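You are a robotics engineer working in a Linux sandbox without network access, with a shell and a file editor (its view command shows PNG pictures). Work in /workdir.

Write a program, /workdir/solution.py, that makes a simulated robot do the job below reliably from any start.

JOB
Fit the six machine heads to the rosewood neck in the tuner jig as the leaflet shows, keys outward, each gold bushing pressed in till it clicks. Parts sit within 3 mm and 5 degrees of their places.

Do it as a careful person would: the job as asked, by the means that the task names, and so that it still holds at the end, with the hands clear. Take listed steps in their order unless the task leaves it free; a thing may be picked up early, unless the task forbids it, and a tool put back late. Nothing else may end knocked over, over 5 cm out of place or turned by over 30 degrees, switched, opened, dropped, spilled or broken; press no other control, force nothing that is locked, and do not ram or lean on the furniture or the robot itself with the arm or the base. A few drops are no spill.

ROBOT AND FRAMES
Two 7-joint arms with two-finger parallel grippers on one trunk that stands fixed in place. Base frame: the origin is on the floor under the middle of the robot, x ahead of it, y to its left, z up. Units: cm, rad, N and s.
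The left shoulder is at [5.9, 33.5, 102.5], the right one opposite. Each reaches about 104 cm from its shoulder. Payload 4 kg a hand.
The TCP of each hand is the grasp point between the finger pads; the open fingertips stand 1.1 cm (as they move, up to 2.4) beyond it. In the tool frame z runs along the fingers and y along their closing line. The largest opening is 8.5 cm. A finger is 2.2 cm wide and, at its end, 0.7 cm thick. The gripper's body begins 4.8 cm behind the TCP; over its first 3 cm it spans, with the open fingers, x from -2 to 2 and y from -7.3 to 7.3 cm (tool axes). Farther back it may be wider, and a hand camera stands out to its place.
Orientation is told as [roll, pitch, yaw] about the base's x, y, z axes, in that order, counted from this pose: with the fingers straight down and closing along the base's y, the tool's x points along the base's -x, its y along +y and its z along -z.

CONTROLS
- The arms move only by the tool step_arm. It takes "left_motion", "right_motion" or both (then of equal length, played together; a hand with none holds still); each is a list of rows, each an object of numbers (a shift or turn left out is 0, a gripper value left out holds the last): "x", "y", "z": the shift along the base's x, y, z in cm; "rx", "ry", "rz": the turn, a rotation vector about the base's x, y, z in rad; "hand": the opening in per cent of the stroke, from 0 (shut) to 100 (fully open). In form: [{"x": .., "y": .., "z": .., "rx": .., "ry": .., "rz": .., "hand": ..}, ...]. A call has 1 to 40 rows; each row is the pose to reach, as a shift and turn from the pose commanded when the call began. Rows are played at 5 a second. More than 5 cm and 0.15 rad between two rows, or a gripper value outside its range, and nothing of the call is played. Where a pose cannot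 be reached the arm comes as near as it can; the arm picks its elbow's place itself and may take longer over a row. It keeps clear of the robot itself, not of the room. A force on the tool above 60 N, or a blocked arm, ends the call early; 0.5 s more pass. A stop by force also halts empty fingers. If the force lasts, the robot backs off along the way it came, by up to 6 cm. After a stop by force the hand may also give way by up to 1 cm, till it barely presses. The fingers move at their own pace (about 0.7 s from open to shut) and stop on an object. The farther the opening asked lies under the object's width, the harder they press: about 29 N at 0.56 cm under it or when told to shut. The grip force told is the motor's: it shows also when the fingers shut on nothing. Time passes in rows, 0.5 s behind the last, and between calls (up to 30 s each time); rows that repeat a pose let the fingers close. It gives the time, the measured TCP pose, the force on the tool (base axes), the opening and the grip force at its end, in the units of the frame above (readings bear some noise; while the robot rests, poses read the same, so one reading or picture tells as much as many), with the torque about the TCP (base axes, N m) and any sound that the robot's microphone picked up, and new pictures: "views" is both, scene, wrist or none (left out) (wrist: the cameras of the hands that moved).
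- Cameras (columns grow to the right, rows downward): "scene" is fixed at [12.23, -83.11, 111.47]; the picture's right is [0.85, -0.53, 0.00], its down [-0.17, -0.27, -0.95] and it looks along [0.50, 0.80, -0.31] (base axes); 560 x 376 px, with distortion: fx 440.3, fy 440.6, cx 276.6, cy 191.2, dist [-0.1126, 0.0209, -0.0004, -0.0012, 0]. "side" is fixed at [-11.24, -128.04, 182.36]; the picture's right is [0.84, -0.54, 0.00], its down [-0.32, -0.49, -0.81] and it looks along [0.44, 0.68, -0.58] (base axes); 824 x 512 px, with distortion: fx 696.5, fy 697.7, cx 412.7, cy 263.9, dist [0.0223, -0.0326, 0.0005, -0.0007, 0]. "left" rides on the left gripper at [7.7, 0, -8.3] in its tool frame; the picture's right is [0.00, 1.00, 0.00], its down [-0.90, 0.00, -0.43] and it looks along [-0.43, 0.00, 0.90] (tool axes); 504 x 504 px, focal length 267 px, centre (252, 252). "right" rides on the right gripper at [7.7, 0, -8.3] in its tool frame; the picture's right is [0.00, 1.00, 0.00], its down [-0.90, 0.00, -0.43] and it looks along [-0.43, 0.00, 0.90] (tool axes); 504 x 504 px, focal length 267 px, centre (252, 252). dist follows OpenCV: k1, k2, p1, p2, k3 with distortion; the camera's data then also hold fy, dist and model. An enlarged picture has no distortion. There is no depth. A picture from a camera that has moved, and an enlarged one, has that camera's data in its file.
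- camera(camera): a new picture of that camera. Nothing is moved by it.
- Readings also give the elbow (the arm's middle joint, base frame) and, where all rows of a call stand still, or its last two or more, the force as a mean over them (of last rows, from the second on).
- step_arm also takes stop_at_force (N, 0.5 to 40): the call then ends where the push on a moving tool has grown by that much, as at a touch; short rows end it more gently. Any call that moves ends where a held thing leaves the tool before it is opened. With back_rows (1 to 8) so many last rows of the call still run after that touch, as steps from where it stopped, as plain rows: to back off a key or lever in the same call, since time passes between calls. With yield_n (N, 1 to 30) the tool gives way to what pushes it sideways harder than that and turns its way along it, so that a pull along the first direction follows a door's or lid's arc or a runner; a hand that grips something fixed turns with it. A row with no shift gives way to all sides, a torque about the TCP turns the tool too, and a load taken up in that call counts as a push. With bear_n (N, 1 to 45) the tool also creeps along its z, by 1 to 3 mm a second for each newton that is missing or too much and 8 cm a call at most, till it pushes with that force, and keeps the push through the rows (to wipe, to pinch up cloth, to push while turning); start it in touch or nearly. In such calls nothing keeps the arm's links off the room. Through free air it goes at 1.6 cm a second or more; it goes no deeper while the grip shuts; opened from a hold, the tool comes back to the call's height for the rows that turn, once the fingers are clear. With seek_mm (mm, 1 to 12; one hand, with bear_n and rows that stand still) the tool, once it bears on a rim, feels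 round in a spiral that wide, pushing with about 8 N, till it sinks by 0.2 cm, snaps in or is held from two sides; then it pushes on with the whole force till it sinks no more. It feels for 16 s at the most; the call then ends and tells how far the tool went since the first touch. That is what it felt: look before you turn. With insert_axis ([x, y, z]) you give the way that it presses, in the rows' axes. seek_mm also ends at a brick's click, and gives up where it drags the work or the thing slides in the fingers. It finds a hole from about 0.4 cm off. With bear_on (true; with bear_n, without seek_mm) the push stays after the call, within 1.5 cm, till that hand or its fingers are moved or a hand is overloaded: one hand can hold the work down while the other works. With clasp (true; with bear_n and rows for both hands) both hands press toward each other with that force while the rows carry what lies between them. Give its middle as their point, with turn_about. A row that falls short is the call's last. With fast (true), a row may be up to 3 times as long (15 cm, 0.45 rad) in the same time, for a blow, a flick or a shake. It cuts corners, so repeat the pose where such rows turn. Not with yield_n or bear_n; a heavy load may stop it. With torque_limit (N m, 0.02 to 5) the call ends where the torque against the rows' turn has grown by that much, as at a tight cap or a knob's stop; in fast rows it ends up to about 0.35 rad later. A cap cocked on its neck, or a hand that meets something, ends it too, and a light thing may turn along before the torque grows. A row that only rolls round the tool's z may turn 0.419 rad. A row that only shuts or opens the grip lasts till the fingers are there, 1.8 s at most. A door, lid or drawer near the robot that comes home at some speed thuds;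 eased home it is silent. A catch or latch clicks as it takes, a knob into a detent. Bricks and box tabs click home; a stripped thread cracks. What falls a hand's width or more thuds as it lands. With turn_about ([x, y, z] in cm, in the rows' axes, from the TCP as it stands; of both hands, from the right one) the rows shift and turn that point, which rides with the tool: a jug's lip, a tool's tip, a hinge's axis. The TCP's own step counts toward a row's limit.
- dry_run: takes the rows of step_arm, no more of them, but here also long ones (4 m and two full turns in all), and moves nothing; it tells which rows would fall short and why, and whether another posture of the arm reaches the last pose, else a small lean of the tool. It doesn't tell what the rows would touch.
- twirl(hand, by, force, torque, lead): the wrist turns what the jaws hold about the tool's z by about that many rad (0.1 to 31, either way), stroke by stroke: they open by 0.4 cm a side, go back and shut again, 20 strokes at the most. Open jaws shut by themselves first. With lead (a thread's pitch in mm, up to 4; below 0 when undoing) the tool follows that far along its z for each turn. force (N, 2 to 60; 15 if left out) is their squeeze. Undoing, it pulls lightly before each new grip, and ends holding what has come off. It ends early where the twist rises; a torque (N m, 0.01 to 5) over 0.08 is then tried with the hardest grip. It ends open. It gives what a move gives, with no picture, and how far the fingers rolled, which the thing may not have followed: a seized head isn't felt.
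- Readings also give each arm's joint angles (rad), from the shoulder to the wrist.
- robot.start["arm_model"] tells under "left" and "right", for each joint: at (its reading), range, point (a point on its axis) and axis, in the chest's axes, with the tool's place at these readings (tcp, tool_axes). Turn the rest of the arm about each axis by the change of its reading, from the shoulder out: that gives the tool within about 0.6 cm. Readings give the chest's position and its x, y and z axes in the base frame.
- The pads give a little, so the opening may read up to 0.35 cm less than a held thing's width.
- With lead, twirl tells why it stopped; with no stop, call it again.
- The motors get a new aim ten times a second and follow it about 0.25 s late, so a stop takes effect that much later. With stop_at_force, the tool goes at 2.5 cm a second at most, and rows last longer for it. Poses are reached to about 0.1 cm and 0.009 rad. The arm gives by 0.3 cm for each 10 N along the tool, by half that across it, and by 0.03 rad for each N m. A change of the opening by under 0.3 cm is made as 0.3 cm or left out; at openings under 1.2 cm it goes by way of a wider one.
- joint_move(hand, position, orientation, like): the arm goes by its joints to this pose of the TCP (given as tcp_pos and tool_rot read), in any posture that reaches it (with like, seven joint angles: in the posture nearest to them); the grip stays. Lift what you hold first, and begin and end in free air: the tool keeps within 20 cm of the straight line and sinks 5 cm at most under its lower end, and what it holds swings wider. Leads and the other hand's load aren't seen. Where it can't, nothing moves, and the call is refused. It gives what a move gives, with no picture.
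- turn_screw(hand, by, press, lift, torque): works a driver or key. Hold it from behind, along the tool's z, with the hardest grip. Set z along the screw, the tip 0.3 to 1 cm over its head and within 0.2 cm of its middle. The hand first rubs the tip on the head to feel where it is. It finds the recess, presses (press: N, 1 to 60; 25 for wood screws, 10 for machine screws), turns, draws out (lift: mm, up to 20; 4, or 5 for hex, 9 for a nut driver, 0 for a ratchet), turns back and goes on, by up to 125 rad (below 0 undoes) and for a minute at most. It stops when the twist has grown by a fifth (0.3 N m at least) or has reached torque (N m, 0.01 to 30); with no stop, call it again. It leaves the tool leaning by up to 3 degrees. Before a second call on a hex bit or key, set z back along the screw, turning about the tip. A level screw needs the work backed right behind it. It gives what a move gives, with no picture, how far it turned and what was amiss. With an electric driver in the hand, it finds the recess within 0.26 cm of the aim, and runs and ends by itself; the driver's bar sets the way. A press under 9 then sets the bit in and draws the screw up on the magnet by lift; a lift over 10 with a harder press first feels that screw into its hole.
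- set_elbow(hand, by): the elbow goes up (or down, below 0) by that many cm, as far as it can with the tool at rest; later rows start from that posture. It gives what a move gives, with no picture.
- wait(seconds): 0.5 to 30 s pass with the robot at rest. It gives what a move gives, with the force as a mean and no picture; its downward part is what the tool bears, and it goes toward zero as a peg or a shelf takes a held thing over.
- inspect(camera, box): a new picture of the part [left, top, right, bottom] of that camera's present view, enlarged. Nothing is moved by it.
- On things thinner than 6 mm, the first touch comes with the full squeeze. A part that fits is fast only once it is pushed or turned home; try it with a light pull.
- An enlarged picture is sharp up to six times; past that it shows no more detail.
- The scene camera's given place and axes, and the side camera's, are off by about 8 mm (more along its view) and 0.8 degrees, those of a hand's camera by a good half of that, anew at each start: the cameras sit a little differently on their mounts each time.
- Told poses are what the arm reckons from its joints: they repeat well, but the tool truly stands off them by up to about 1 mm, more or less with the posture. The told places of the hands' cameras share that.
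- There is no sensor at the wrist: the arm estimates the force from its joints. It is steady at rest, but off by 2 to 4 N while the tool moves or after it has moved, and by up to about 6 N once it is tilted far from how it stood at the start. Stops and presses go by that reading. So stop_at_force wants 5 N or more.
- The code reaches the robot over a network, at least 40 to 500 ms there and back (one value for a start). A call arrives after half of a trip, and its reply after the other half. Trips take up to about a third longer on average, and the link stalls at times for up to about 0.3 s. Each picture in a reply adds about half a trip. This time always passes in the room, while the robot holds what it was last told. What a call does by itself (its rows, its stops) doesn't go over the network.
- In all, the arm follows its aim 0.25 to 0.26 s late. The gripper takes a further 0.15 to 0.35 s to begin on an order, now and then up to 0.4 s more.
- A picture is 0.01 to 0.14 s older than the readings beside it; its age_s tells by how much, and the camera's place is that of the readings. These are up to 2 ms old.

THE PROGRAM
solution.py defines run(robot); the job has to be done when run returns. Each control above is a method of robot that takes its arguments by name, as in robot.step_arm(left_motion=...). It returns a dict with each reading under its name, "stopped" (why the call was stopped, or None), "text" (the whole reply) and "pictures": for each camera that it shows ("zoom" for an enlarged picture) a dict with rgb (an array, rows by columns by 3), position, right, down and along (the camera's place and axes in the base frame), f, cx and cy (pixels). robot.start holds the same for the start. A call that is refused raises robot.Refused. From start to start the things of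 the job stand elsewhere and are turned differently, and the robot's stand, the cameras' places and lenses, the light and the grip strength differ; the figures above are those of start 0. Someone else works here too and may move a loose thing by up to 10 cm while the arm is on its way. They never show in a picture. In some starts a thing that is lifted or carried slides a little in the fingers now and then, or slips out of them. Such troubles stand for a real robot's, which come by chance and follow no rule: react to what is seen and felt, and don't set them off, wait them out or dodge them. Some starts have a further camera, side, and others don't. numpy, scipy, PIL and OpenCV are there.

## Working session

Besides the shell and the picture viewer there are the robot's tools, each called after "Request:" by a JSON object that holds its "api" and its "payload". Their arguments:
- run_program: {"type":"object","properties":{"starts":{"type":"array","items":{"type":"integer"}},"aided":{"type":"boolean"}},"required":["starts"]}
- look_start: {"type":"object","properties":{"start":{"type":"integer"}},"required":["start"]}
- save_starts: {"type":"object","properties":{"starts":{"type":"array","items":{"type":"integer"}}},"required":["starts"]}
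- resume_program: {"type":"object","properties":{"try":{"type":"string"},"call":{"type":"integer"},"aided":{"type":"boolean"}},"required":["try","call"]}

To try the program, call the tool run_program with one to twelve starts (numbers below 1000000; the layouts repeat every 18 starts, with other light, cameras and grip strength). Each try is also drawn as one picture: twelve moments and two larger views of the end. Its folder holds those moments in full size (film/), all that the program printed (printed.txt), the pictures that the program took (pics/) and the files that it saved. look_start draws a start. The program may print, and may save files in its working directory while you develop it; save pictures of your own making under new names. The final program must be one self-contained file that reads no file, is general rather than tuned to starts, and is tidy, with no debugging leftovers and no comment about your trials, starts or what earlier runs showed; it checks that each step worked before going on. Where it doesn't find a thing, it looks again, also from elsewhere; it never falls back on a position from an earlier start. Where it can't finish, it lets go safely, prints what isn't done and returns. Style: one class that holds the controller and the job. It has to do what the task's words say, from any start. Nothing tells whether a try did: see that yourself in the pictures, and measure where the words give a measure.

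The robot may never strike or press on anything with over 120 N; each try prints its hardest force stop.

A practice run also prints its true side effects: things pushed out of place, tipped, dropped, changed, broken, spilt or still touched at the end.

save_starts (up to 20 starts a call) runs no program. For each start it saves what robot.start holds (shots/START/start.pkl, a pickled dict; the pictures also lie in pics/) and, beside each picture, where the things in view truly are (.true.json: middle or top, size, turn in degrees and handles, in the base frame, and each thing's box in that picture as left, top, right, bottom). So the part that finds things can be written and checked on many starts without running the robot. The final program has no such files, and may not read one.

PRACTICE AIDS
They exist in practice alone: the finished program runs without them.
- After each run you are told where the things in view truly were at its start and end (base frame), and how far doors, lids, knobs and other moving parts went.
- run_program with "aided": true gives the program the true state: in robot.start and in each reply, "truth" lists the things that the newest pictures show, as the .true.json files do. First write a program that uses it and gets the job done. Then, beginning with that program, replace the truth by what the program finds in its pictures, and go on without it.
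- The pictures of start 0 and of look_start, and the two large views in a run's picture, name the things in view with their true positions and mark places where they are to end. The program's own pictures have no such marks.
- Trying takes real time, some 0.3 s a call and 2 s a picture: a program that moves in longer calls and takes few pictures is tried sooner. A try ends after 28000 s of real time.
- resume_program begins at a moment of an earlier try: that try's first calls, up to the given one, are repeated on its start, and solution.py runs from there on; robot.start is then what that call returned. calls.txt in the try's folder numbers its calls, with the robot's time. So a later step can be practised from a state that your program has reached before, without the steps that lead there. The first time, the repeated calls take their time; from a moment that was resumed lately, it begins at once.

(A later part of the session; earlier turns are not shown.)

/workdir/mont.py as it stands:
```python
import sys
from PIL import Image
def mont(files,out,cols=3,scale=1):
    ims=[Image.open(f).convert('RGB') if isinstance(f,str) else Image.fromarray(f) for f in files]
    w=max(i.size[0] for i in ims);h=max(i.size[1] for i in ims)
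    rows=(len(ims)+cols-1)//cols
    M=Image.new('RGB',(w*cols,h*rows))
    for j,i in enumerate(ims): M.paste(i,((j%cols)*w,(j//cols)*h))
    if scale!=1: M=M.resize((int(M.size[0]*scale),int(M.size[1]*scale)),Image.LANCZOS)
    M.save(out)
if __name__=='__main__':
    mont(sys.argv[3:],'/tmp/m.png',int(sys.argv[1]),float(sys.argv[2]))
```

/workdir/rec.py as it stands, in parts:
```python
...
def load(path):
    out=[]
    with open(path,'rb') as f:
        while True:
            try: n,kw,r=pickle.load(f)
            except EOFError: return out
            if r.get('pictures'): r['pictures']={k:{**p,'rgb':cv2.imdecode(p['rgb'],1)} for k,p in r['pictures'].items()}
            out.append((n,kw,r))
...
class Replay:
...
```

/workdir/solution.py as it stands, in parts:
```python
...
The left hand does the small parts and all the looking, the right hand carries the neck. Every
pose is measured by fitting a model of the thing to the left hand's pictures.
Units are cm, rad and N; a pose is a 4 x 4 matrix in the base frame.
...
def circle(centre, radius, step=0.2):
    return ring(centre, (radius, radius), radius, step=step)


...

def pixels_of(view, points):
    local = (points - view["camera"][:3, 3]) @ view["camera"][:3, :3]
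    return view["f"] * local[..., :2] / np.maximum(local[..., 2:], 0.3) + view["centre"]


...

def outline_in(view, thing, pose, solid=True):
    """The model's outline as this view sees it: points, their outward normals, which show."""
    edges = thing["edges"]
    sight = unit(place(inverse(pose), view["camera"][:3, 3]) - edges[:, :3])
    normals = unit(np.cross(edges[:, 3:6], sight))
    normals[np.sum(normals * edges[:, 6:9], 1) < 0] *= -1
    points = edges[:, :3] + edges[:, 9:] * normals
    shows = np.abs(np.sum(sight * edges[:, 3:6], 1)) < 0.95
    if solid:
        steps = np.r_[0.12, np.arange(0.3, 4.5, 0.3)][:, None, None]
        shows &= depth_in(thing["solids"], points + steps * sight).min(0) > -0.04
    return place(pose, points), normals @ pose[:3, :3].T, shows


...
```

```bash
cd /workdir; grep -n TROUBLE runs/012_start4/log.txt; tail -n +91 runs/012_start4/log.txt | grep -v "move left.*None \[\]$" | grep -v "heads\|bushings\|dry every\|grip left" | cut -c1-220 | head -90
```

```text
33:[44] TROUBLE the left hand was stopped on its way
38:[48] TROUBLE the left hand was stopped on its way
108:[117] TROUBLE the left hand met something
447:[458] TROUBLE the left hand met something
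452:[462] TROUBLE the left hand was stopped on its way
[107] examined machine head [68.18 19.58 74.86] 0.16 -157.23 0.84
[107] plan 1.56 4 [68.25 19.57 79.22] -7.23 15.00 -> [70.72 -3.21 79.74] -30.25 14.99 [0.52] 0.01
[110] hover [-0.01  0.05  0.  ] 0.80
[115] held [-0.99  0.1   2.04] [-0.36  0.09 -0.79] [ -6.93 -12.28   0.15] 0.57
[115] refit jig [ 0.01 -0.06  0.  ] -0.01 0.95
[116] move left [71.54 -3.62 80.24] [-0.26  0.11  0.95] [-0.03 -0.06  0.  ] [-0.2, -1.4, 0.4] 0.59 None ['left hand out of reach, approached as far as the arm can: row 4 (row 4: joint 7 at its end (1 is at the shoulder);
[116] seat 0 [-0.26  0.11  0.85]
[117] move left [71.54 -3.62 81.74] [-0.24  0.14 -0.56] [-0.03 -0.05  0.  ] [-0.5, -1.9, 1.1] 0.59 None ['left hand out of reach, approached as far as the arm can: row 1 (row 1: joint 7 at its end (1 is at the shoulder);
[117] TROUBLE the left hand met something
[118] move left [63.38 18.85 84.  ] [  7.9  -22.28  -0.6 ] [-0.  0.  0.] [-0.4, -1.2, 1.3] 0.59 None ['left hand out of reach, approached as far as the arm can: row 2 (row 2: joint 7 at its end (1 is at the shoulder); sh
[120] move left [63.38 18.85 80.  ] [ 0.58 -1.5   0.45] [0.01 0.   0.  ] [0.8, 0.0, 4.0] 0.59 stopped in row 37 (left hand): the force on the tool changed by as much as was asked; the commanded pose now lies on the row's
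[123] park left [ 54.99  29.97 104.96] [0.105, 0.232, 0.04, 1.625, 0.01, 0.983, -0.072]
[143] examined machine head [63.07 19.56 74.93] 0.86 13.72 0.80
[143] plan 0.84 0 [62.64 19.69 79.32] -16.28 22.50 -> [75.25 -7.04 79.77] -30.35 22.49 [0.76] 0.02
[146] hover [-0.03 -0.03 -0.  ] 0.79
[151] held [-0.15 -0.13  1.58] [ 0.07  0.11 -0.02] [-0.08  0.64 -0.28] 0.92
[151] refit jig [-0.12  0.12  0.  ] -0.00 0.52
[152] seat 0 [-0.01 -0.08  0.04]
[153] held [-0.16 -0.12  1.58] [-0.01  0.   -0.  ] [-0.23  0.18 -0.14] 0.91
[153] seated [-0.01 -0.07  0.03] [ 0.04 -0.04 -0.17]
[161] examined machine head [56.31 26.62 74.89] 0.53 2.09 0.77
[161] plan 2.02 5 [56.31 26.69 79.25] 92.09 15.00 -> [70.56  0.81 79.75] -90.27 14.98 [0.52] 0.02
[162] dry left hand would fall short: row 12, 13, 14 (row 12: joint 7 at its end (1 is at the shoulder); short by 2.9 cm and 0.314 rad; another posture of the arm reaches the last pose)
[162] plan 4.58 None [56.37 26.57 79.25] -42.91 15.00 -> [57.85 20.65 79.27] -45.00 15.00 [0.52] 0.00
[165] hover [0.01 0.04 0.  ] 0.88
[169] held [-0.52 -0.15  1.38] [0.06 0.15 0.  ] [ 0.21 -0.19 -2.52] 0.94
[179] examined machine head [57.85 20.7  74.83] 0.60 0.81 0.84
[179] plan 2.09 5 [57.85 20.78 79.2 ] 90.81 15.00 -> [70.56  0.81 79.75] -90.27 14.98 [0.52] 0.02
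[180] dry left hand would fall short: row 12, 13, 14 (row 12: joint 7 at its end (1 is at the shoulder); short by 2.4 cm and 0.314 rad; another posture of the arm reaches the last pose)
[180] plan 4.56 None [57.92 20.69 79.2 ] -14.19 15.00 -> [57.87 20.68 79.27] -15.00 15.00 [0.52] 0.00
[183] hover [-0.06 -0.01  0.  ] 0.85
[187] held [-0.46 -0.09  1.38] [-0.01  0.09  0.03] [ 0.25 -0.7  -1.48] 0.87
[197] examined machine head [57.83 20.77 74.84] 0.73 -1.24 0.83
[197] plan 2.06 5 [57.84 20.84 79.2 ] 88.76 15.00 -> [70.56  0.81 79.75] -90.27 14.98 [0.52] 0.02
[198] dry left hand would fall short: row 12, 13, 14 (row 12: joint 7 at its end (1 is at the shoulder); short by 2.4 cm and 0.314 rad; another posture of the arm reaches the last pose)
[198] plan 4.56 None [57.9  20.75 79.2 ] -16.24 15.00 -> [57.87 20.68 79.27] -15.00 15.00 [0.52] 0.00
[201] hover [-0.05 -0.01  0.  ] 0.86
[205] held [-0.42 -0.13  1.41] [-0.    0.14  0.03] [ 0.28 -0.9  -2.9 ] 0.91
[215] examined machine head [57.87 20.73 74.81] 0.66 -0.68 0.82
[215] plan 2.06 5 [57.88 20.8  79.17] 89.32 15.00 -> [70.56  0.81 79.75] -90.27 14.98 [0.52] 0.02
[216] dry left hand would fall short: row 12, 13, 14 (row 12: joint 7 at its end (1 is at the shoulder); short by 2.4 cm and 0.314 rad; another posture of the arm reaches the last pose)
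[216] plan 4.56 None [57.94 20.71 79.17] -15.68 15.00 -> [57.87 20.68 79.27] -15.00 15.00 [0.52] 0.00
[219] hover [-0.06  0.02  0.  ] 0.85
[223] held [-0.44 -0.15  1.41] [0.04 0.14 0.02] [ 0.12 -0.44 -4.07] 0.88
[233] examined machine head [57.89 20.73 74.86] 0.67 -0.05 0.82
[233] plan 2.07 5 [57.89 20.81 79.22] 89.95 15.00 -> [70.56  0.81 79.75] -90.27 14.98 [0.52] 0.02
[234] dry left hand would fall short: row 12, 13, 14 (row 12: joint 7 at its end (1 is at the shoulder); short by 2.4 cm and 0.314 rad; another posture of the arm reaches the last pose)
[234] plan 4.56 None [57.96 20.71 79.22] -15.05 15.00 -> [57.87 20.68 79.27] -15.00 15.00 [0.52] 0.00
[237] hover [-0.06 -0.03  0.  ] 0.87
[241] held [-0.49 -0.16  1.43] [-0.01  0.16  0.01] [ 0.18 -0.13 -2.78] 0.90
[251] examined machine head [57.86 20.75 74.83] 0.70 0.03 0.79
[251] plan 2.07 5 [57.86 20.82 79.2 ] 90.03 15.00 -> [70.56  0.81 79.75] -90.27 14.98 [0.52] 0.02
[252] dry left hand would fall short: row 12, 13, 14 (row 12: joint 7 at its end (1 is at the shoulder); short by 2.4 cm and 0.314 rad; another posture of the arm reaches the last pose)
[252] plan 4.56 None [57.93 20.73 79.2 ] -14.97 15.00 -> [57.87 20.68 79.27] -15.00 15.00 [0.52] 0.00
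[255] hover [-0.05 -0.03  0.  ] 0.84
[259] held [-0.44 -0.06  1.38] [-0.02  0.07  0.03] [ 0.23 -0.73 -2.45] 0.91
[261] move left [57.87 20.63 79.25] [ 0.03 -0.03 -0.02] [-0. -0.  0.] [-1.6, 0.0, 3.4] 0.55 stopped in row 7 (left hand): the force on the tool changed by as much as was asked; the commanded pose now lies on the row's li
[269] examined machine head [57.86 20.74 74.81] 0.77 -0.98 0.83
[269] plan 2.06 5 [57.86 20.82 79.18] 89.02 15.00 -> [70.56  0.81 79.75] -90.27 14.98 [0.52] 0.02
[270] dry left hand would fall short: row 12, 13, 14 (row 12: joint 7 at its end (1 is at the shoulder); short by 2.4 cm and 0.314 rad; another posture of the arm reaches the last pose)
[270] plan 4.56 None [57.93 20.72 79.18] -15.98 15.00 -> [57.87 20.68 79.27] -15.00 15.00 [0.52] 0.00
[273] hover [-0.07 -0.02  0.  ] 0.85
[277] held [-0.52 -0.17  1.39] [0.02 0.17 0.02] [ 0.04 -0.26 -3.04] 0.86
[287] examined machine head [57.9  20.72 74.82] 0.73 0.29 0.79
[287] plan 2.08 5 [57.9  20.79 79.18] 90.29 15.00 -> [70.56  0.81 79.75] -90.27 14.98 [0.52] 0.02
[288] dry left hand would fall short: row 12, 13, 14 (row 12: joint 7 at its end (1 is at the shoulder); short by 2.4 cm and 0.314 rad; another posture of the arm reaches the last pose)
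[288] plan 4.56 None [57.97 20.7  79.18] -14.71 15.00 -> [57.87 20.68 79.27] -15.00 15.00 [0.52] 0.00
[291] hover [-0.02 -0.01  0.  ] 0.87
[295] held [-0.47 -0.09  1.39] [-0.03  0.1   0.03] [ 0.43 -0.68 -2.71] 0.88
[305] examined machine head [57.85 20.78 74.85] 0.73 -1.00 0.78
[305] plan 2.06 5 [57.85 20.86 79.21] 89.00 15.00 -> [70.56  0.81 79.75] -90.27 14.98 [0.52] 0.02
[306] dry left hand would fall short: row 12, 13, 14 (row 12: joint 7 at its end (1 is at the shoulder); short by 2.4 cm and 0.314 rad; another posture of the arm reaches the last pose)
[306] plan 4.56 None [57.92 20.76 79.21] -16.00 15.00 -> [57.87 20.68 79.27] -15.00 15.00 [0.52] 0.00
[309] hover [-0.05 -0.02  0.  ] 0.85
[313] held [-0.47 -0.14  1.41] [0.01 0.14 0.02] [ 0.26 -0.35 -2.62] 0.90
[323] examined machine head [57.87 20.71 74.85] 0.74 -0.44 0.83
[323] plan 2.07 5 [57.87 20.79 79.21] 89.56 15.00 -> [70.56  0.81 79.75] -90.27 14.98 [0.52] 0.02
[324] dry left hand would fall short: row 12, 13, 14 (row 12: joint 7 at its end (1 is at the shoulder); short by 2.4 cm and 0.314 rad; another posture of the arm reaches the last pose)
[324] plan 4.56 None [57.94 20.69 79.21] -15.44 15.00 -> [57.87 20.68 79.27] -15.00 15.00 [0.52] 0.00
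[327] hover [-0.07 -0.03  0.  ] 0.83
[331] held [-0.44 -0.08  1.33] [0.03 0.07 0.03] [ 0.4  -0.71 -1.76] 0.91
[341] examined machine head [57.83 20.76 74.82] 0.90 -1.29 0.81
[341] plan 2.05 5 [57.83 20.84 79.18] 88.71 15.00 -> [70.56  0.81 79.75] -90.27 14.98 [0.52] 0.02
[342] dry left hand would fall short: row 12, 13, 14 (row 12: joint 7 at its end (1 is at the shoulder); short by 2.4 cm and 0.314 rad; another posture of the arm reaches the last pose)
[342] plan 4.56 None [57.9  20.74 79.18] -16.29 15.00 -> [57.87 20.68 79.27] -15.00 15.00 [0.52] 0.00
[345] hover [-0.07 -0.01  0.  ] 0.87
[349] held [-0.4  -0.09  1.44] [0.05 0.08 0.02] [ 0.4  -0.18 -2.91] 0.88
[359] examined machine head [57.87 20.76 74.88] 0.58 -0.73 0.84
[359] plan 2.06 5 [57.87 20.83 79.24] 89.27 15.00 -> [70.56  0.81 79.75] -90.27 14.98 [0.52] 0.02
[360] dry left hand would fall short: row 12, 13, 14 (row 12: joint 7 at its end (1 is at the shoulder); short by 2.4 cm and 0.314 rad; another posture of the arm reaches the last pose)
```

```bash
cd /workdir; python3 -c "
from rec import load
import numpy as np
L=load('runs/012_start4/rec.pkl')
for i,(n,kw,r) in enumerate(L[:170]):
    if n in('step_arm',) and (i<45 or 98<i<124 or i>150): print(i,r['left_tcp_pos'],np.round(r['left_joint angles'],2).tolist(),np.round(r['left_elbow']).tolist())
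"
```

```text
3 [62.11, 28.38, 101.2] [-0.36, 0.7, -0.42, 1.1, -0.18, 1.4, 1.63] [31.0, 43.0, 135.0]
5 [62.04, 8.37, 101.13] [0.0, 0.72, -0.42, 1.08, -0.16, 1.25, 1.3] [33.0, 34.0, 134.0]
7 [62.05, -11.62, 101.17] [0.4, 0.92, -0.36, 0.66, -0.08, 1.34, 0.99] [37.0, 20.0, 128.0]
9 [72.25, 0.43, 85.08] [0.19, 1.24, -0.53, 0.5, 0.13, 1.34, 2.4] [45.0, 26.0, 117.0]
11 [73.0, 0.33, 83.11] [0.16, 1.19, -0.4, 0.68, -0.08, 1.13, 1.35] [45.0, 27.0, 118.0]
13 [71.09, -2.05, 83.6] [0.53, 0.98, 0.09, 1.02, -0.1, 0.8, 0.07] [36.0, 16.0, 126.0]
15 [69.73, -5.04, 84.22] [0.89, 1.25, 0.77, 0.57, -0.28, 1.3, -2.07] [32.0, 2.0, 115.0]
17 [66.73, 0.26, 82.8] [0.67, 0.85, 0.28, 1.86, 0.31, -0.47, -0.44] [31.0, 14.0, 130.0]
19 [70.06, -0.82, 91.14] [0.06, 1.21, -1.1, 0.66, 0.62, 1.33, 0.97] [45.0, 32.0, 118.0]
21 [61.99, 6.79, 91.26] [-0.26, 1.06, -1.17, 1.23, 0.61, 1.1, 0.86] [41.0, 43.0, 124.0]
23 [70.02, 14.25, 91.18] [-0.26, 1.17, -1.15, 0.87, 0.6, 1.32, 1.11] [43.0, 44.0, 120.0]
25 [62.02, 21.7, 91.21] [-0.55, 1.06, -1.22, 1.29, 0.59, 1.18, 1.08] [37.0, 53.0, 124.0]
27 [70.04, 29.23, 91.12] [-0.48, 1.18, -1.18, 0.84, 0.59, 1.44, 1.32] [40.0, 52.0, 119.0]
29 [62.06, 36.74, 91.15] [-0.77, 1.11, -1.24, 1.18, 0.58, 1.35, 1.34] [32.0, 60.0, 122.0]
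31 [70.07, 44.24, 91.19] [-0.57, 1.25, -1.16, 0.54, 0.62, 1.68, 1.61] [39.0, 55.0, 116.0]
33 [55.2, 27.66, 84.91] [-0.34, 0.58, -0.55, 1.98, 0.64, 0.36, -0.53] [27.0, 41.0, 138.0]
35 [51.8, 25.68, 84.19] [1.02, 0.71, 0.91, 2.44, 0.38, -0.5, -0.65] [21.0, 10.0, 134.0]
37 [54.61, 22.2, 85.95] [0.98, 0.67, 0.65, 1.92, 0.33, 0.49, -0.53] [21.0, 11.0, 135.0]
40 [56.15, 26.6, 82.83] [-0.2, 0.64, -0.32, 1.83, 0.07, 0.48, 0.62] [30.0, 38.0, 136.0]
42 [56.08, 26.54, 79.32] [-0.18, 0.71, -0.3, 1.86, 0.08, 0.39, 0.62] [33.0, 38.0, 135.0]
43 [56.09, 26.53, 79.35] [-0.18, 0.71, -0.3, 1.86, 0.08, 0.39, 0.62] [33.0, 38.0, 135.0]
44 [57.33, 24.89, 86.47] [-0.16, 0.6, -0.33, 1.75, 0.06, 0.6, 0.58] [29.0, 37.0, 137.0]
100 [75.67, -3.43, 79.67] [0.34, 1.31, -0.72, 0.54, -2.37, -1.16, 2.92] [44.0, 20.0, 114.0]
101 [75.65, -3.41, 82.67] [0.35, 1.28, -0.74, 0.5, -2.37, -1.22, 2.94] [44.0, 20.0, 115.0]
102 [64.53, 22.23, 85.19] [-0.52, 0.92, -0.93, 1.66, -2.41, -0.55, 2.7] [34.0, 50.0, 129.0]
104 [61.52, 20.33, 84.03] [0.52, 0.65, 0.42, 2.13, -2.52, 0.39, 2.43] [29.0, 21.0, 136.0]
106 [63.45, 17.39, 85.11] [0.43, 0.68, 0.0, 1.69, -2.44, -0.53, 2.43] [30.0, 22.0, 135.0]
109 [68.28, 19.53, 82.87] [-0.01, 0.86, -0.44, 1.39, -2.6, -0.74, 2.66] [38.0, 34.0, 130.0]
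111 [68.22, 19.62, 79.17] [-0.03, 0.92, -0.46, 1.41, -2.5, -0.68, 2.58] [39.0, 34.0, 128.0]
112 [68.23, 19.62, 79.2] [-0.03, 0.92, -0.46, 1.41, -2.5, -0.68, 2.58] [39.0, 34.0, 128.0]
113 [70.77, -3.22, 84.2] [0.3, 1.13, -0.68, 0.83, -2.44, -1.09, 2.84] [42.0, 23.0, 121.0]
114 [70.72, -3.17, 81.08] [0.29, 1.16, -0.67, 0.86, -2.42, -1.03, 2.82] [43.0, 23.0, 120.0]
116 [71.28, -3.51, 81.19] [0.45, 1.37, -0.69, 0.23, -2.47, -1.51, 3.06] [43.0, 16.0, 111.0]
117 [71.3, -3.48, 81.18] [0.45, 1.37, -0.69, 0.23, -2.47, -1.51, 3.06] [43.0, 16.0, 111.0]
118 [71.28, -3.43, 83.4] [0.46, 1.41, -1.38, 0.15, -1.77, -1.62, 3.04] [44.0, 16.0, 110.0]
119 [67.32, 7.68, 81.74] [-0.01, 1.38, -1.47, 0.96, -1.76, -1.53, 2.7] [47.0, 34.0, 111.0]
120 [63.96, 17.35, 80.45] [-0.27, 1.37, -1.48, 1.29, -1.75, -1.48, 2.64] [45.0, 45.0, 112.0]
121 [63.96, 17.34, 80.27] [-0.27, 1.37, -1.48, 1.29, -1.75, -1.48, 2.64] [45.0, 45.0, 111.0]
122 [63.9, 17.23, 97.05] [-0.22, 1.14, -1.59, 1.07, -1.92, -1.71, 2.76] [43.0, 42.0, 121.0]
152 [75.03, -7.1, 79.83] [0.7, 1.18, 0.53, 0.82, -0.62, 0.86, 0.29] [36.0, 8.0, 118.0]
154 [75.02, -7.01, 79.69] [0.7, 1.18, 0.53, 0.82, -0.62, 0.85, 0.29] [36.0, 8.0, 118.0]
155 [75.1, -7.01, 82.77] [0.7, 1.14, 0.54, 0.79, -0.6, 0.91, 0.27] [36.0, 9.0, 120.0]
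156 [55.21, 27.67, 84.89] [0.34, 0.52, 0.39, 2.0, -0.79, 0.41, 0.78] [26.0, 26.0, 139.0]
158 [51.89, 25.63, 84.18] [0.22, 0.57, -0.22, 2.41, -0.79, -0.66, 0.64] [28.0, 29.0, 138.0]
160 [54.7, 22.26, 85.96] [0.46, 0.61, -0.13, 1.89, -2.13, -0.76, 2.02] [28.0, 23.0, 137.0]
164 [56.35, 26.53, 82.8] [-0.61, 0.92, -1.06, 1.8, -2.16, -0.77, 3.02] [33.0, 53.0, 128.0]
166 [56.36, 26.58, 79.24] [-0.59, 0.99, -1.04, 1.83, -2.03, -0.74, 2.93] [34.0, 53.0, 126.0]
167 [56.37, 26.6, 79.26] [-0.59, 0.99, -1.04, 1.83, -2.03, -0.74, 2.93] [34.0, 53.0, 126.0]
168 [57.83, 20.63, 84.21] [-0.51, 1.02, -1.23, 1.71, -2.04, -0.95, 2.91] [37.0, 51.0, 125.0]
```

```bash
cd /workdir; ls runs/012_start4 | head -20; cat > show.py <<'E'
"""show.py run idx [idx...] : replay and draw the best fits made after those calls"""
import sys,io,numpy as np,cv2,rec,os
from mont import mont
run=sys.argv[1]; want=[int(a) for a in sys.argv[2:]]
G={}; src=open(f'runs/{run}/solution.py').read(); exec(src,G)
R=rec.Replay(f'runs/{run}/rec.pkl'); G['LOG'].update(f=io.StringIO(),robot=R); G['print']=lambda *a,**k:None
fit0=G['fit']; got={}
def fit(thing,pose,views,*a,**k):
    r=fit0(thing,pose,views,*a,**k)
    if R.i in want:
        d=got.setdefault(R.i,{'views':views,'fits':{}}); key=(id(thing),tuple((r[0][:2,3]/3).round())) if thing is not G['BUSHING'] else id(thing)
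        if key not in d['fits'] or d['fits'][key][2]<r[1]: d['fits'][key]=(thing,r[0],r[1],views)
    if R.i>max(want): raise rec.End
    return r
G['fit']=fit
try: G['run'].__globals__['_run'](R)
except rec.End: pass
except RuntimeError as e: print(e)
ims=[]
for i in want:
    if i not in got:
        ims.append(cv2.resize(list(R.calls[i][2]['pictures'].values())[0]['rgb'],(756,756))); continue
    for k,v in enumerate(got[i]['views'][:3]):
        im=cv2.resize(np.clip(v['rgb'],0,255).astype(np.uint8),None,fx=1.5,fy=1.5,interpolation=cv2.INTER_CUBIC)
        for thing,pose,su,views in got[i]['fits'].values():
            if su<0.3: continue
            vv=views[min(k,len(views)-1)]
            pts,n,sh=G['outline_in'](vv,thing,pose); px=G['pixels_of'](vv,pts[sh]); fr=G['is_free'](vv,px)
            for (u,w),f in zip(px*1.5,fr): cv2.circle(im,(int(u),int(w)),1,(255,0,0) if f else (0,255,0),-1)
        cv2.putText(im,str(i),(5,25),0,.8,(255,255,0),2); ims.append(im)
cols=min(len(ims),3); mont(ims,'/tmp/m.png',cols,1 if cols<3 else .68)
E
cp solution.py runs/012_start4/solution.py 2>/dev/null; time python3 show.py 012_start4 79 115 151
```

```text
calls.txt
film
film.png
log.txt
pics
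printed.txt
rec.pkl
solution.py
real	0m22.986s
user	0m24.152s
sys	0m0.824s
```

View /tmp/m.png

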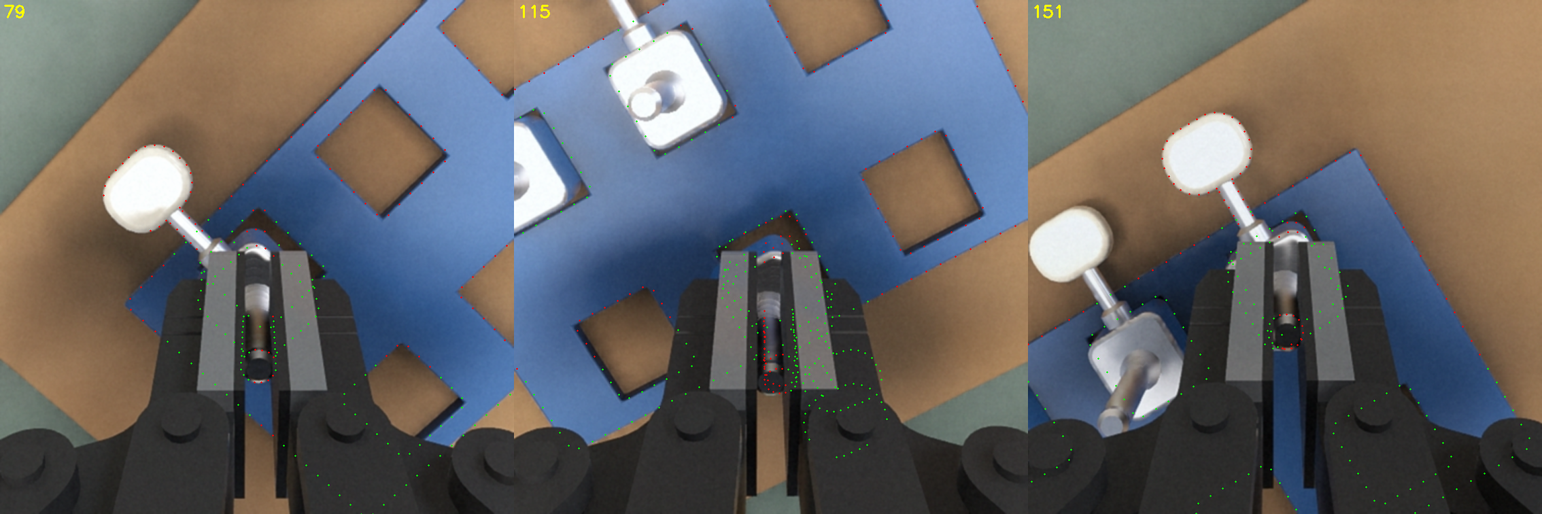

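```bash
cd /workdir && wc -l src/*.py && cat src/a_geometry.py
```

```text
  294 src/a_geometry.py
  330 src/b_vision.py
  158 src/c_planning.py
  602 src/d_job.py
   16 src/z_dev.py
 1400 total
"""Fit six machine heads to a guitar neck in a tuner jig.

The order is the leaflet's: the heads into the jig's pockets with their keys outward, the neck
down over their posts, then a bushing onto each post, pressed till it clicks.

The left hand does the small parts and all the looking, the right hand carries the neck. Every
pose is measured by fitting a model of the thing to the left hand's pictures.
Units are cm, rad and N; a pose is a 4 x 4 matrix in the base frame.
"""
import itertools

import cv2
import numpy as np
from scipy.optimize import least_squares
from scipy.spatial.transform import Rotation

LEFT, RIGHT = "left", "right"
UP = np.array([0.0, 0.0, 1.0])
DEG = np.pi / 180


# ---------------------------------------------------------------- geometry

def frame(at=(0, 0, 0), turn=(0, 0, 0)):
    """The pose with this position and rotation vector."""
    pose = np.eye(4)
    pose[:3, :3] = cv2.Rodrigues(np.array(turn, float))[0]
    pose[:3, 3] = at
    return pose


def flat(at, yaw):
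    return frame(at, (0, 0, yaw))


def raised(pose, height):
    return frame((0, 0, height)) @ pose


def turned(pose, turn, about):
    """The pose, turned by a rotation vector about a point."""
    return frame(about, turn) @ frame(-np.asarray(about)) @ pose


def place(pose, points):
    return np.asarray(points, float) @ pose[:3, :3].T + pose[:3, 3]


def unit(vectors):
    return vectors / (np.linalg.norm(vectors, axis=-1, keepdims=True) + 1e-12)


def turn_between(start, end):
    return Rotation.from_matrix(end[:3, :3] @ start[:3, :3].T).as_rotvec()


def distance(first, second):
    return np.linalg.norm(first[:3, 3] - second[:3, 3])


def tilt_of(pose):
    return np.arccos(np.clip(pose[2, 2], -1, 1))


def swing_of(axis):
    """The level rotation vector that takes the vertical to this axis."""
    return unit(np.cross(UP, axis)) * np.arccos(np.clip(axis[2], -1, 1))


def levelled(pose):
    return turned(pose, -swing_of(pose[:3, 2]), pose[:3, 3])


def yaw_of(pose):
    level = levelled(pose)
    return np.arctan2(level[1, 0], level[0, 0])


inverse = np.linalg.inv


# ---------------------------------------------------------------- models of the things
# A model has edges (rows of centre, tangent, outward direction and rounding radius) and solids
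# (rows of centre, half size and the radius of the upright corners). A small part also has a middle
# and is held by a round stretch of its z axis: its width and span, and the level of the part that
# the fingers must stay above.

def ring(centre, half, corner=0.0, rounding=0.0, step=0.25):
    """The edge of a level rounded rectangle or circle."""
    rows = []
    inner = np.array(half, float) - corner
    for quarter in range(4):
        angle = quarter * np.pi / 2
        out = np.round([np.cos(angle), np.sin(angle)])
        along = np.array([-out[1], out[0]])
        length = np.abs(along) @ inner
        count = int(round(2 * length / step))
        spots = [(out * inner + along * length * ((2 * i + 1) / count - 1), out)
                 for i in range(count)]
        count = max(int(round(corner * np.pi / 2 / step)), 3) if corner else 0
        for bend in angle + (np.arange(count) + 0.5) / max(count, 1) * np.pi / 2:
            spots.append(((out + along) * inner, np.array([np.cos(bend), np.sin(bend)])))
        for spot, normal in spots:
            rows.append([*(centre[:2] + spot + (corner - rounding) * normal), centre[2],
                         -normal[1], normal[0], 0, *normal, 0, rounding])
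    return np.array(rows)


def circle(centre, radius, step=0.2):
    return ring(centre, (radius, radius), radius, step=step)


def rod(start, end, radius, step=0.25):
    """Both outlines of a round rod."""
    start, end = np.array(start, float), np.array(end, float)
    spots = np.linspace(start, end, int(np.linalg.norm(end - start) / step) + 2)
    return np.array([[*spot, *(side * unit(end - start)), 0, 0, 0, radius]
                     for spot in spots for side in (1, -1)])


def model(edges, solids, **more):
    return {"edges": np.vstack(edges), "solids": np.array(solids, float), **more}


def depth_in(solids, points):
    """How far the points lie outside the nearest solid; below 0 inside it."""
    over = np.abs(points[..., None, :] - solids[:, :3]) - solids[:, 3:6]
    across = over[..., :2] + solids[:, 6:]
    aside = (np.linalg.norm(np.maximum(across, 0), axis=-1)
             + np.minimum(across.max(-1), 0) - solids[:, 6])
    return np.maximum(aside, over[..., 2]).min(-1, initial=np.inf)


def corners_of(solid):
    """The vertices of a solid."""
    angles = (np.arange(16) + 0.5) * np.pi / 8
    normals = np.c_[np.cos(angles), np.sin(angles)]
    outline = np.sign(normals) * (solid[3:5] - solid[6]) + normals * solid[6]
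    return solid[:3] + np.array([[*spot, side * solid[5]] for spot in outline for side in (1, -1)])


# A machine head: the origin is under its post, z runs up the post and x out along the key.
BODY_HEIGHT, POST_TOP = 1.3, 4.1
KEY = np.array([3.35, 0, 0.9])
HEAD = model(
    [ring((0, 0, 1.24), (1.06, 0.97), 0.39, 0.06), ring(KEY, (0.75, 0.95), 0.65, 0.3, 0.2),
     rod((1.7, 0, KEY[2]), (2.5, 0, KEY[2]), 0.18), rod((0, 0, 1.9), (0, 0, 3.6), 0.3),
     circle((0, 0, 3.99), 0.3, 0.12), ring((0, 0, 0.06), (1.08, 0.98), 0.4, 0.06, 0.6)],
    [[0, 0, 0.65, 1.1, 1.0, 0.65, 0.4], [*KEY, 0.75, 0.95, 0.3, 0.65],
     [1.9, 0, KEY[2], 0.8, 0.19, 0.19, 0], [0, 0, 2.7, 0.3, 0.3, 1.4, 0.3]],
    name="machine head", middle=(1.4, 0, 1.3), width=0.6, span=(1.9, 3.9), shoulder=1.7)
POST = model([circle((0, 0, 4.1), 0.21), circle((0, 0, 4.0), 0.3, 0.1),
              rod((0, 0, 3.0), (0, 0, 3.6), 0.3)], [[0, 0, 2.7, 0.3, 0.3, 1.3, 0.3]])

# A bushing: the origin is at its narrow end, z runs toward its knurled collar.
SLEEVE, BUSHING_TOP = 0.6, 1.4
BUSHING = model(
    [circle((0, 0, 1.4), 0.33, 0.06), circle((0, 0, 1.4), 0.68, 0.15),
     circle((0, 0, 1.28), 0.81, 0.4), circle((0, 0, 0.66), 0.81, 0.4),
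     circle((0, 0, SLEEVE), 0.71, 0.15), circle((0, 0, SLEEVE), 0.48, 0.15),
     circle((0, 0, 0), 0.34, 0.06),
     rod((0, 0, 0.72), (0, 0, 1.22), 0.81, 0.12), rod((0, 0, 0.15), (0, 0, 0.5), 0.47, 0.12)],
    [[0, 0, 1.0, 0.68, 0.68, 0.4, 0.68], [0, 0, 0.95, 0.8, 0.8, 0.29, 0.8],
     [0, 0, 0.3, 0.44, 0.44, 0.3, 0.44]],
    name="bushing", middle=(0, 0, 0.9), width=1.55, span=(0.65, 1.3), shoulder=-np.inf)

# The jig: the origin is amid the pockets at their floors' height, y points away from the heel.
SEATS = [np.array([2.5 * row, 4.0 * column, 0]) for row in (1, -1) for column in (-1, 0, 1)]
HEAD_PLACES = [flat(seat, 0 if seat[0] > 0 else np.pi) for seat in SEATS]
POCKET_DEPTH, JIG_BASE = 0.5, 1.4
JIG = model(
    [ring(seat + POCKET_DEPTH * UP, (1.2, 1.1), step=0.4) for seat in SEATS]
    + [ring((0, 0, POCKET_DEPTH), (4.3, 7.0), step=0.4)],
    [[0, -18.4, -0.7, 8.0, 28.75, 0.7, 0], [0, 0, 0.25, 4.3, 7.0, 0.25, 0],
     [0, -42.8, 1.25, 4.4, 2.6, 1.25, 0]])

# The neck: the origin is amid the holes on the headstock's back, the axes are the jig's.
HEADSTOCK, NECK_BALANCE, NECK_WIDTH = 1.4, -19.2, 4.7
NECK = model([circle(seat + HEADSTOCK * UP, 0.5) for seat in SEATS],
             [[0, 0.2, 0.7, 4.2, 7.8, 0.7, 1.0], [0, -27.0, 1.3, 2.8, 19.2, 1.3, 0]])
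HEADSTOCK_OUTLINE = [(2.2, -8.8), (4.0, -5.3), (4.1, 5.9), (1.2, 6.4), (-3.2, 7.9), (-4.1, 7.3),
                     (-4.0, -5.3), (-2.2, -8.8)]

# The board that the parts come on: the origin is in the middle of its top, the pegs toward x.
BOARD_HEIGHT = 0.9
PEGS = [np.array([x, y, 0.45]) for x in (7.5, 12.5) for y in (-6, 0, 6)]
BOARD = model([ring((0, 0, 0), (15.1, 9.1), step=1.0)],
              [[0, 0, -0.45, 15.5, 9.5, 0.45, 0]] + [[*peg, 0.28, 0.28, 0.45, 0.28] for peg in PEGS])

# Beyond the board lie things that are not looked at, and the hand had better not lean over them.
CLUTTER = {"solids": np.array([[0, 26, 4, 25, 11, 5, 0]])}


# ---------------------------------------------------------------- the gripper

STROKE = 8.5
FINGERS_DOWN = np.diag([-1.0, 1.0, -1.0, 1.0])
CAMERA_AT = np.array([7.7, 0, -8.3])
CAMERA_PITCH = 25.5 * DEG
SHOULDER = {LEFT: np.array([5.9, 33.5, 102.5]), RIGHT: np.array([5.9, -33.5, 102.5])}
WRIST = 30.9


def tip_reach(opening):
    """How far the fingertips stand beyond the TCP: they swing on parallel links."""
    return np.sqrt(5.7 ** 2 - (opening / 2 - 0.5) ** 2) - 3.25


def gripper_solids(opening):
    """The fingers, their links and the palm, then the bulk behind them, in the tool's frame."""
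    tip, gap = tip_reach(opening), opening / 2
    spans = []
    for half, near, far, back, front in (
            (1.1, gap, gap + 0.75, tip - 1.0, tip), (1.1, gap, gap + 1.35, tip - 3.8, tip - 0.9),
            (1.4, gap, gap + 3.2, tip - 6.0, tip - 3.8), (2.0, 0, 6.5 + gap / 5, -8.4, tip - 6.0)):
        spans += [(-half, half, near, far, back, front), (-half, half, -far, -near, back, front)]
    spans += [(-3.8, 3.8, -3.8, 3.8, -16, -10), (-5.5, -3.3, -2, 2, -12.1, -8.4),
              (6.3, 9.8, -1.5, 1.5, -11.6, -8.3), (3, 7.7, -4.8, 4.8, -16.5, -14)]
    spans = np.array(spans).reshape(-1, 3, 2)
    return np.c_[spans.mean(2), (spans[..., 1] - spans[..., 0]) / 2, np.zeros(len(spans))]


def tool_pose(at, heading, lean):
    """Fingers down, the camera toward the heading; a lean above 0 brings it over the fingertips."""
    return flat(at, heading + np.pi) @ frame(turn=(0, lean, 0)) @ FINGERS_DOWN


def with_point_at(tool, point, target):
    """The tool's pose, shifted so that this point of its own frame lies at the target."""
    return frame(target - place(tool, point)) @ tool


def with_corner_at(tool, opening, target):
    """The tool's pose, shifted so that the fingertips' low corners straddle the target."""
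    side = 1.1 if tool[2, 0] < 0 else -1.1
    return with_point_at(tool, (side, 0, tip_reach(opening)), target)


def looking(eye, point, heading):
    """The tool's pose that puts its camera at eye and aims it at the point."""
    tool = with_point_at(tool_pose((0, 0, 0), heading, CAMERA_PITCH), CAMERA_AT, eye)
    return turned(tool, swing_of(unit(eye - point)), eye)


def bearing(hand, points):
    """The direction in which the points lie from the shoulder."""
    offsets = points - SHOULDER[hand]
    return np.arctan2(offsets[..., 1], offsets[..., 0])


def wrists_of(tools):
    return tools[..., :3, 3] - WRIST * tools[..., :3, 2]


def twist_of(hand, tools):
    """How far the camera is turned from the arm's own direction; the wrist allows half a turn."""
    side, along = tools[..., :3, 0], tools[..., :3, 2]
    level = side + side[..., 2:] / (1.001 - along[..., 2:]) * along
    twist = np.arctan2(level[..., 1], level[..., 0]) - bearing(hand, wrists_of(tools))
    return (twist + np.pi) % (2 * np.pi) - np.pi


def attitude(hand, tool):
    """The tool's swing from the vertical, and its heading within the turn that the wrist has."""
    heading = bearing(hand, wrists_of(tool)) + twist_of(hand, tool)
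    return np.r_[swing_of(-tool[:3, 2])[:2], heading]


def path_between(hand, start, end, step, turn_step=0.13):
    """Evenly spaced poses from start to end, turning the way that the wrist allows."""
    first, last = attitude(hand, start), attitude(hand, end)
    count = int(max(distance(start, end) / step, np.linalg.norm(last - first) / turn_step)) + 1
    path = []
    for share in np.arange(1, count) / count:
        now = first + share * (last - first)
        at = start[:3, 3] + share * (end[:3, 3] - start[:3, 3])
        path.append(frame(at, (*now[:2], 0)) @ tool_pose((0, 0, 0), now[2], 0))
    return path + [end]


def path_through(hand, poses, step, turn_step=0.13):
    return [pose for start, end in zip(poses, poses[1:])
            for pose in path_between(hand, start, end, step, turn_step)]


def rows_along(start, path, opening=None):
    rows = []
    for pose in path:
        values = np.r_[pose[:3, 3] - start[:3, 3], turn_between(start, pose)]
        rows.append(dict(zip(("x", "y", "z", "rx", "ry", "rz"), map(float, values))))
        if opening is not None:
            rows[-1]["hand"] = float(np.clip(100 * opening / STROKE, 0, 100))
    return rows
```

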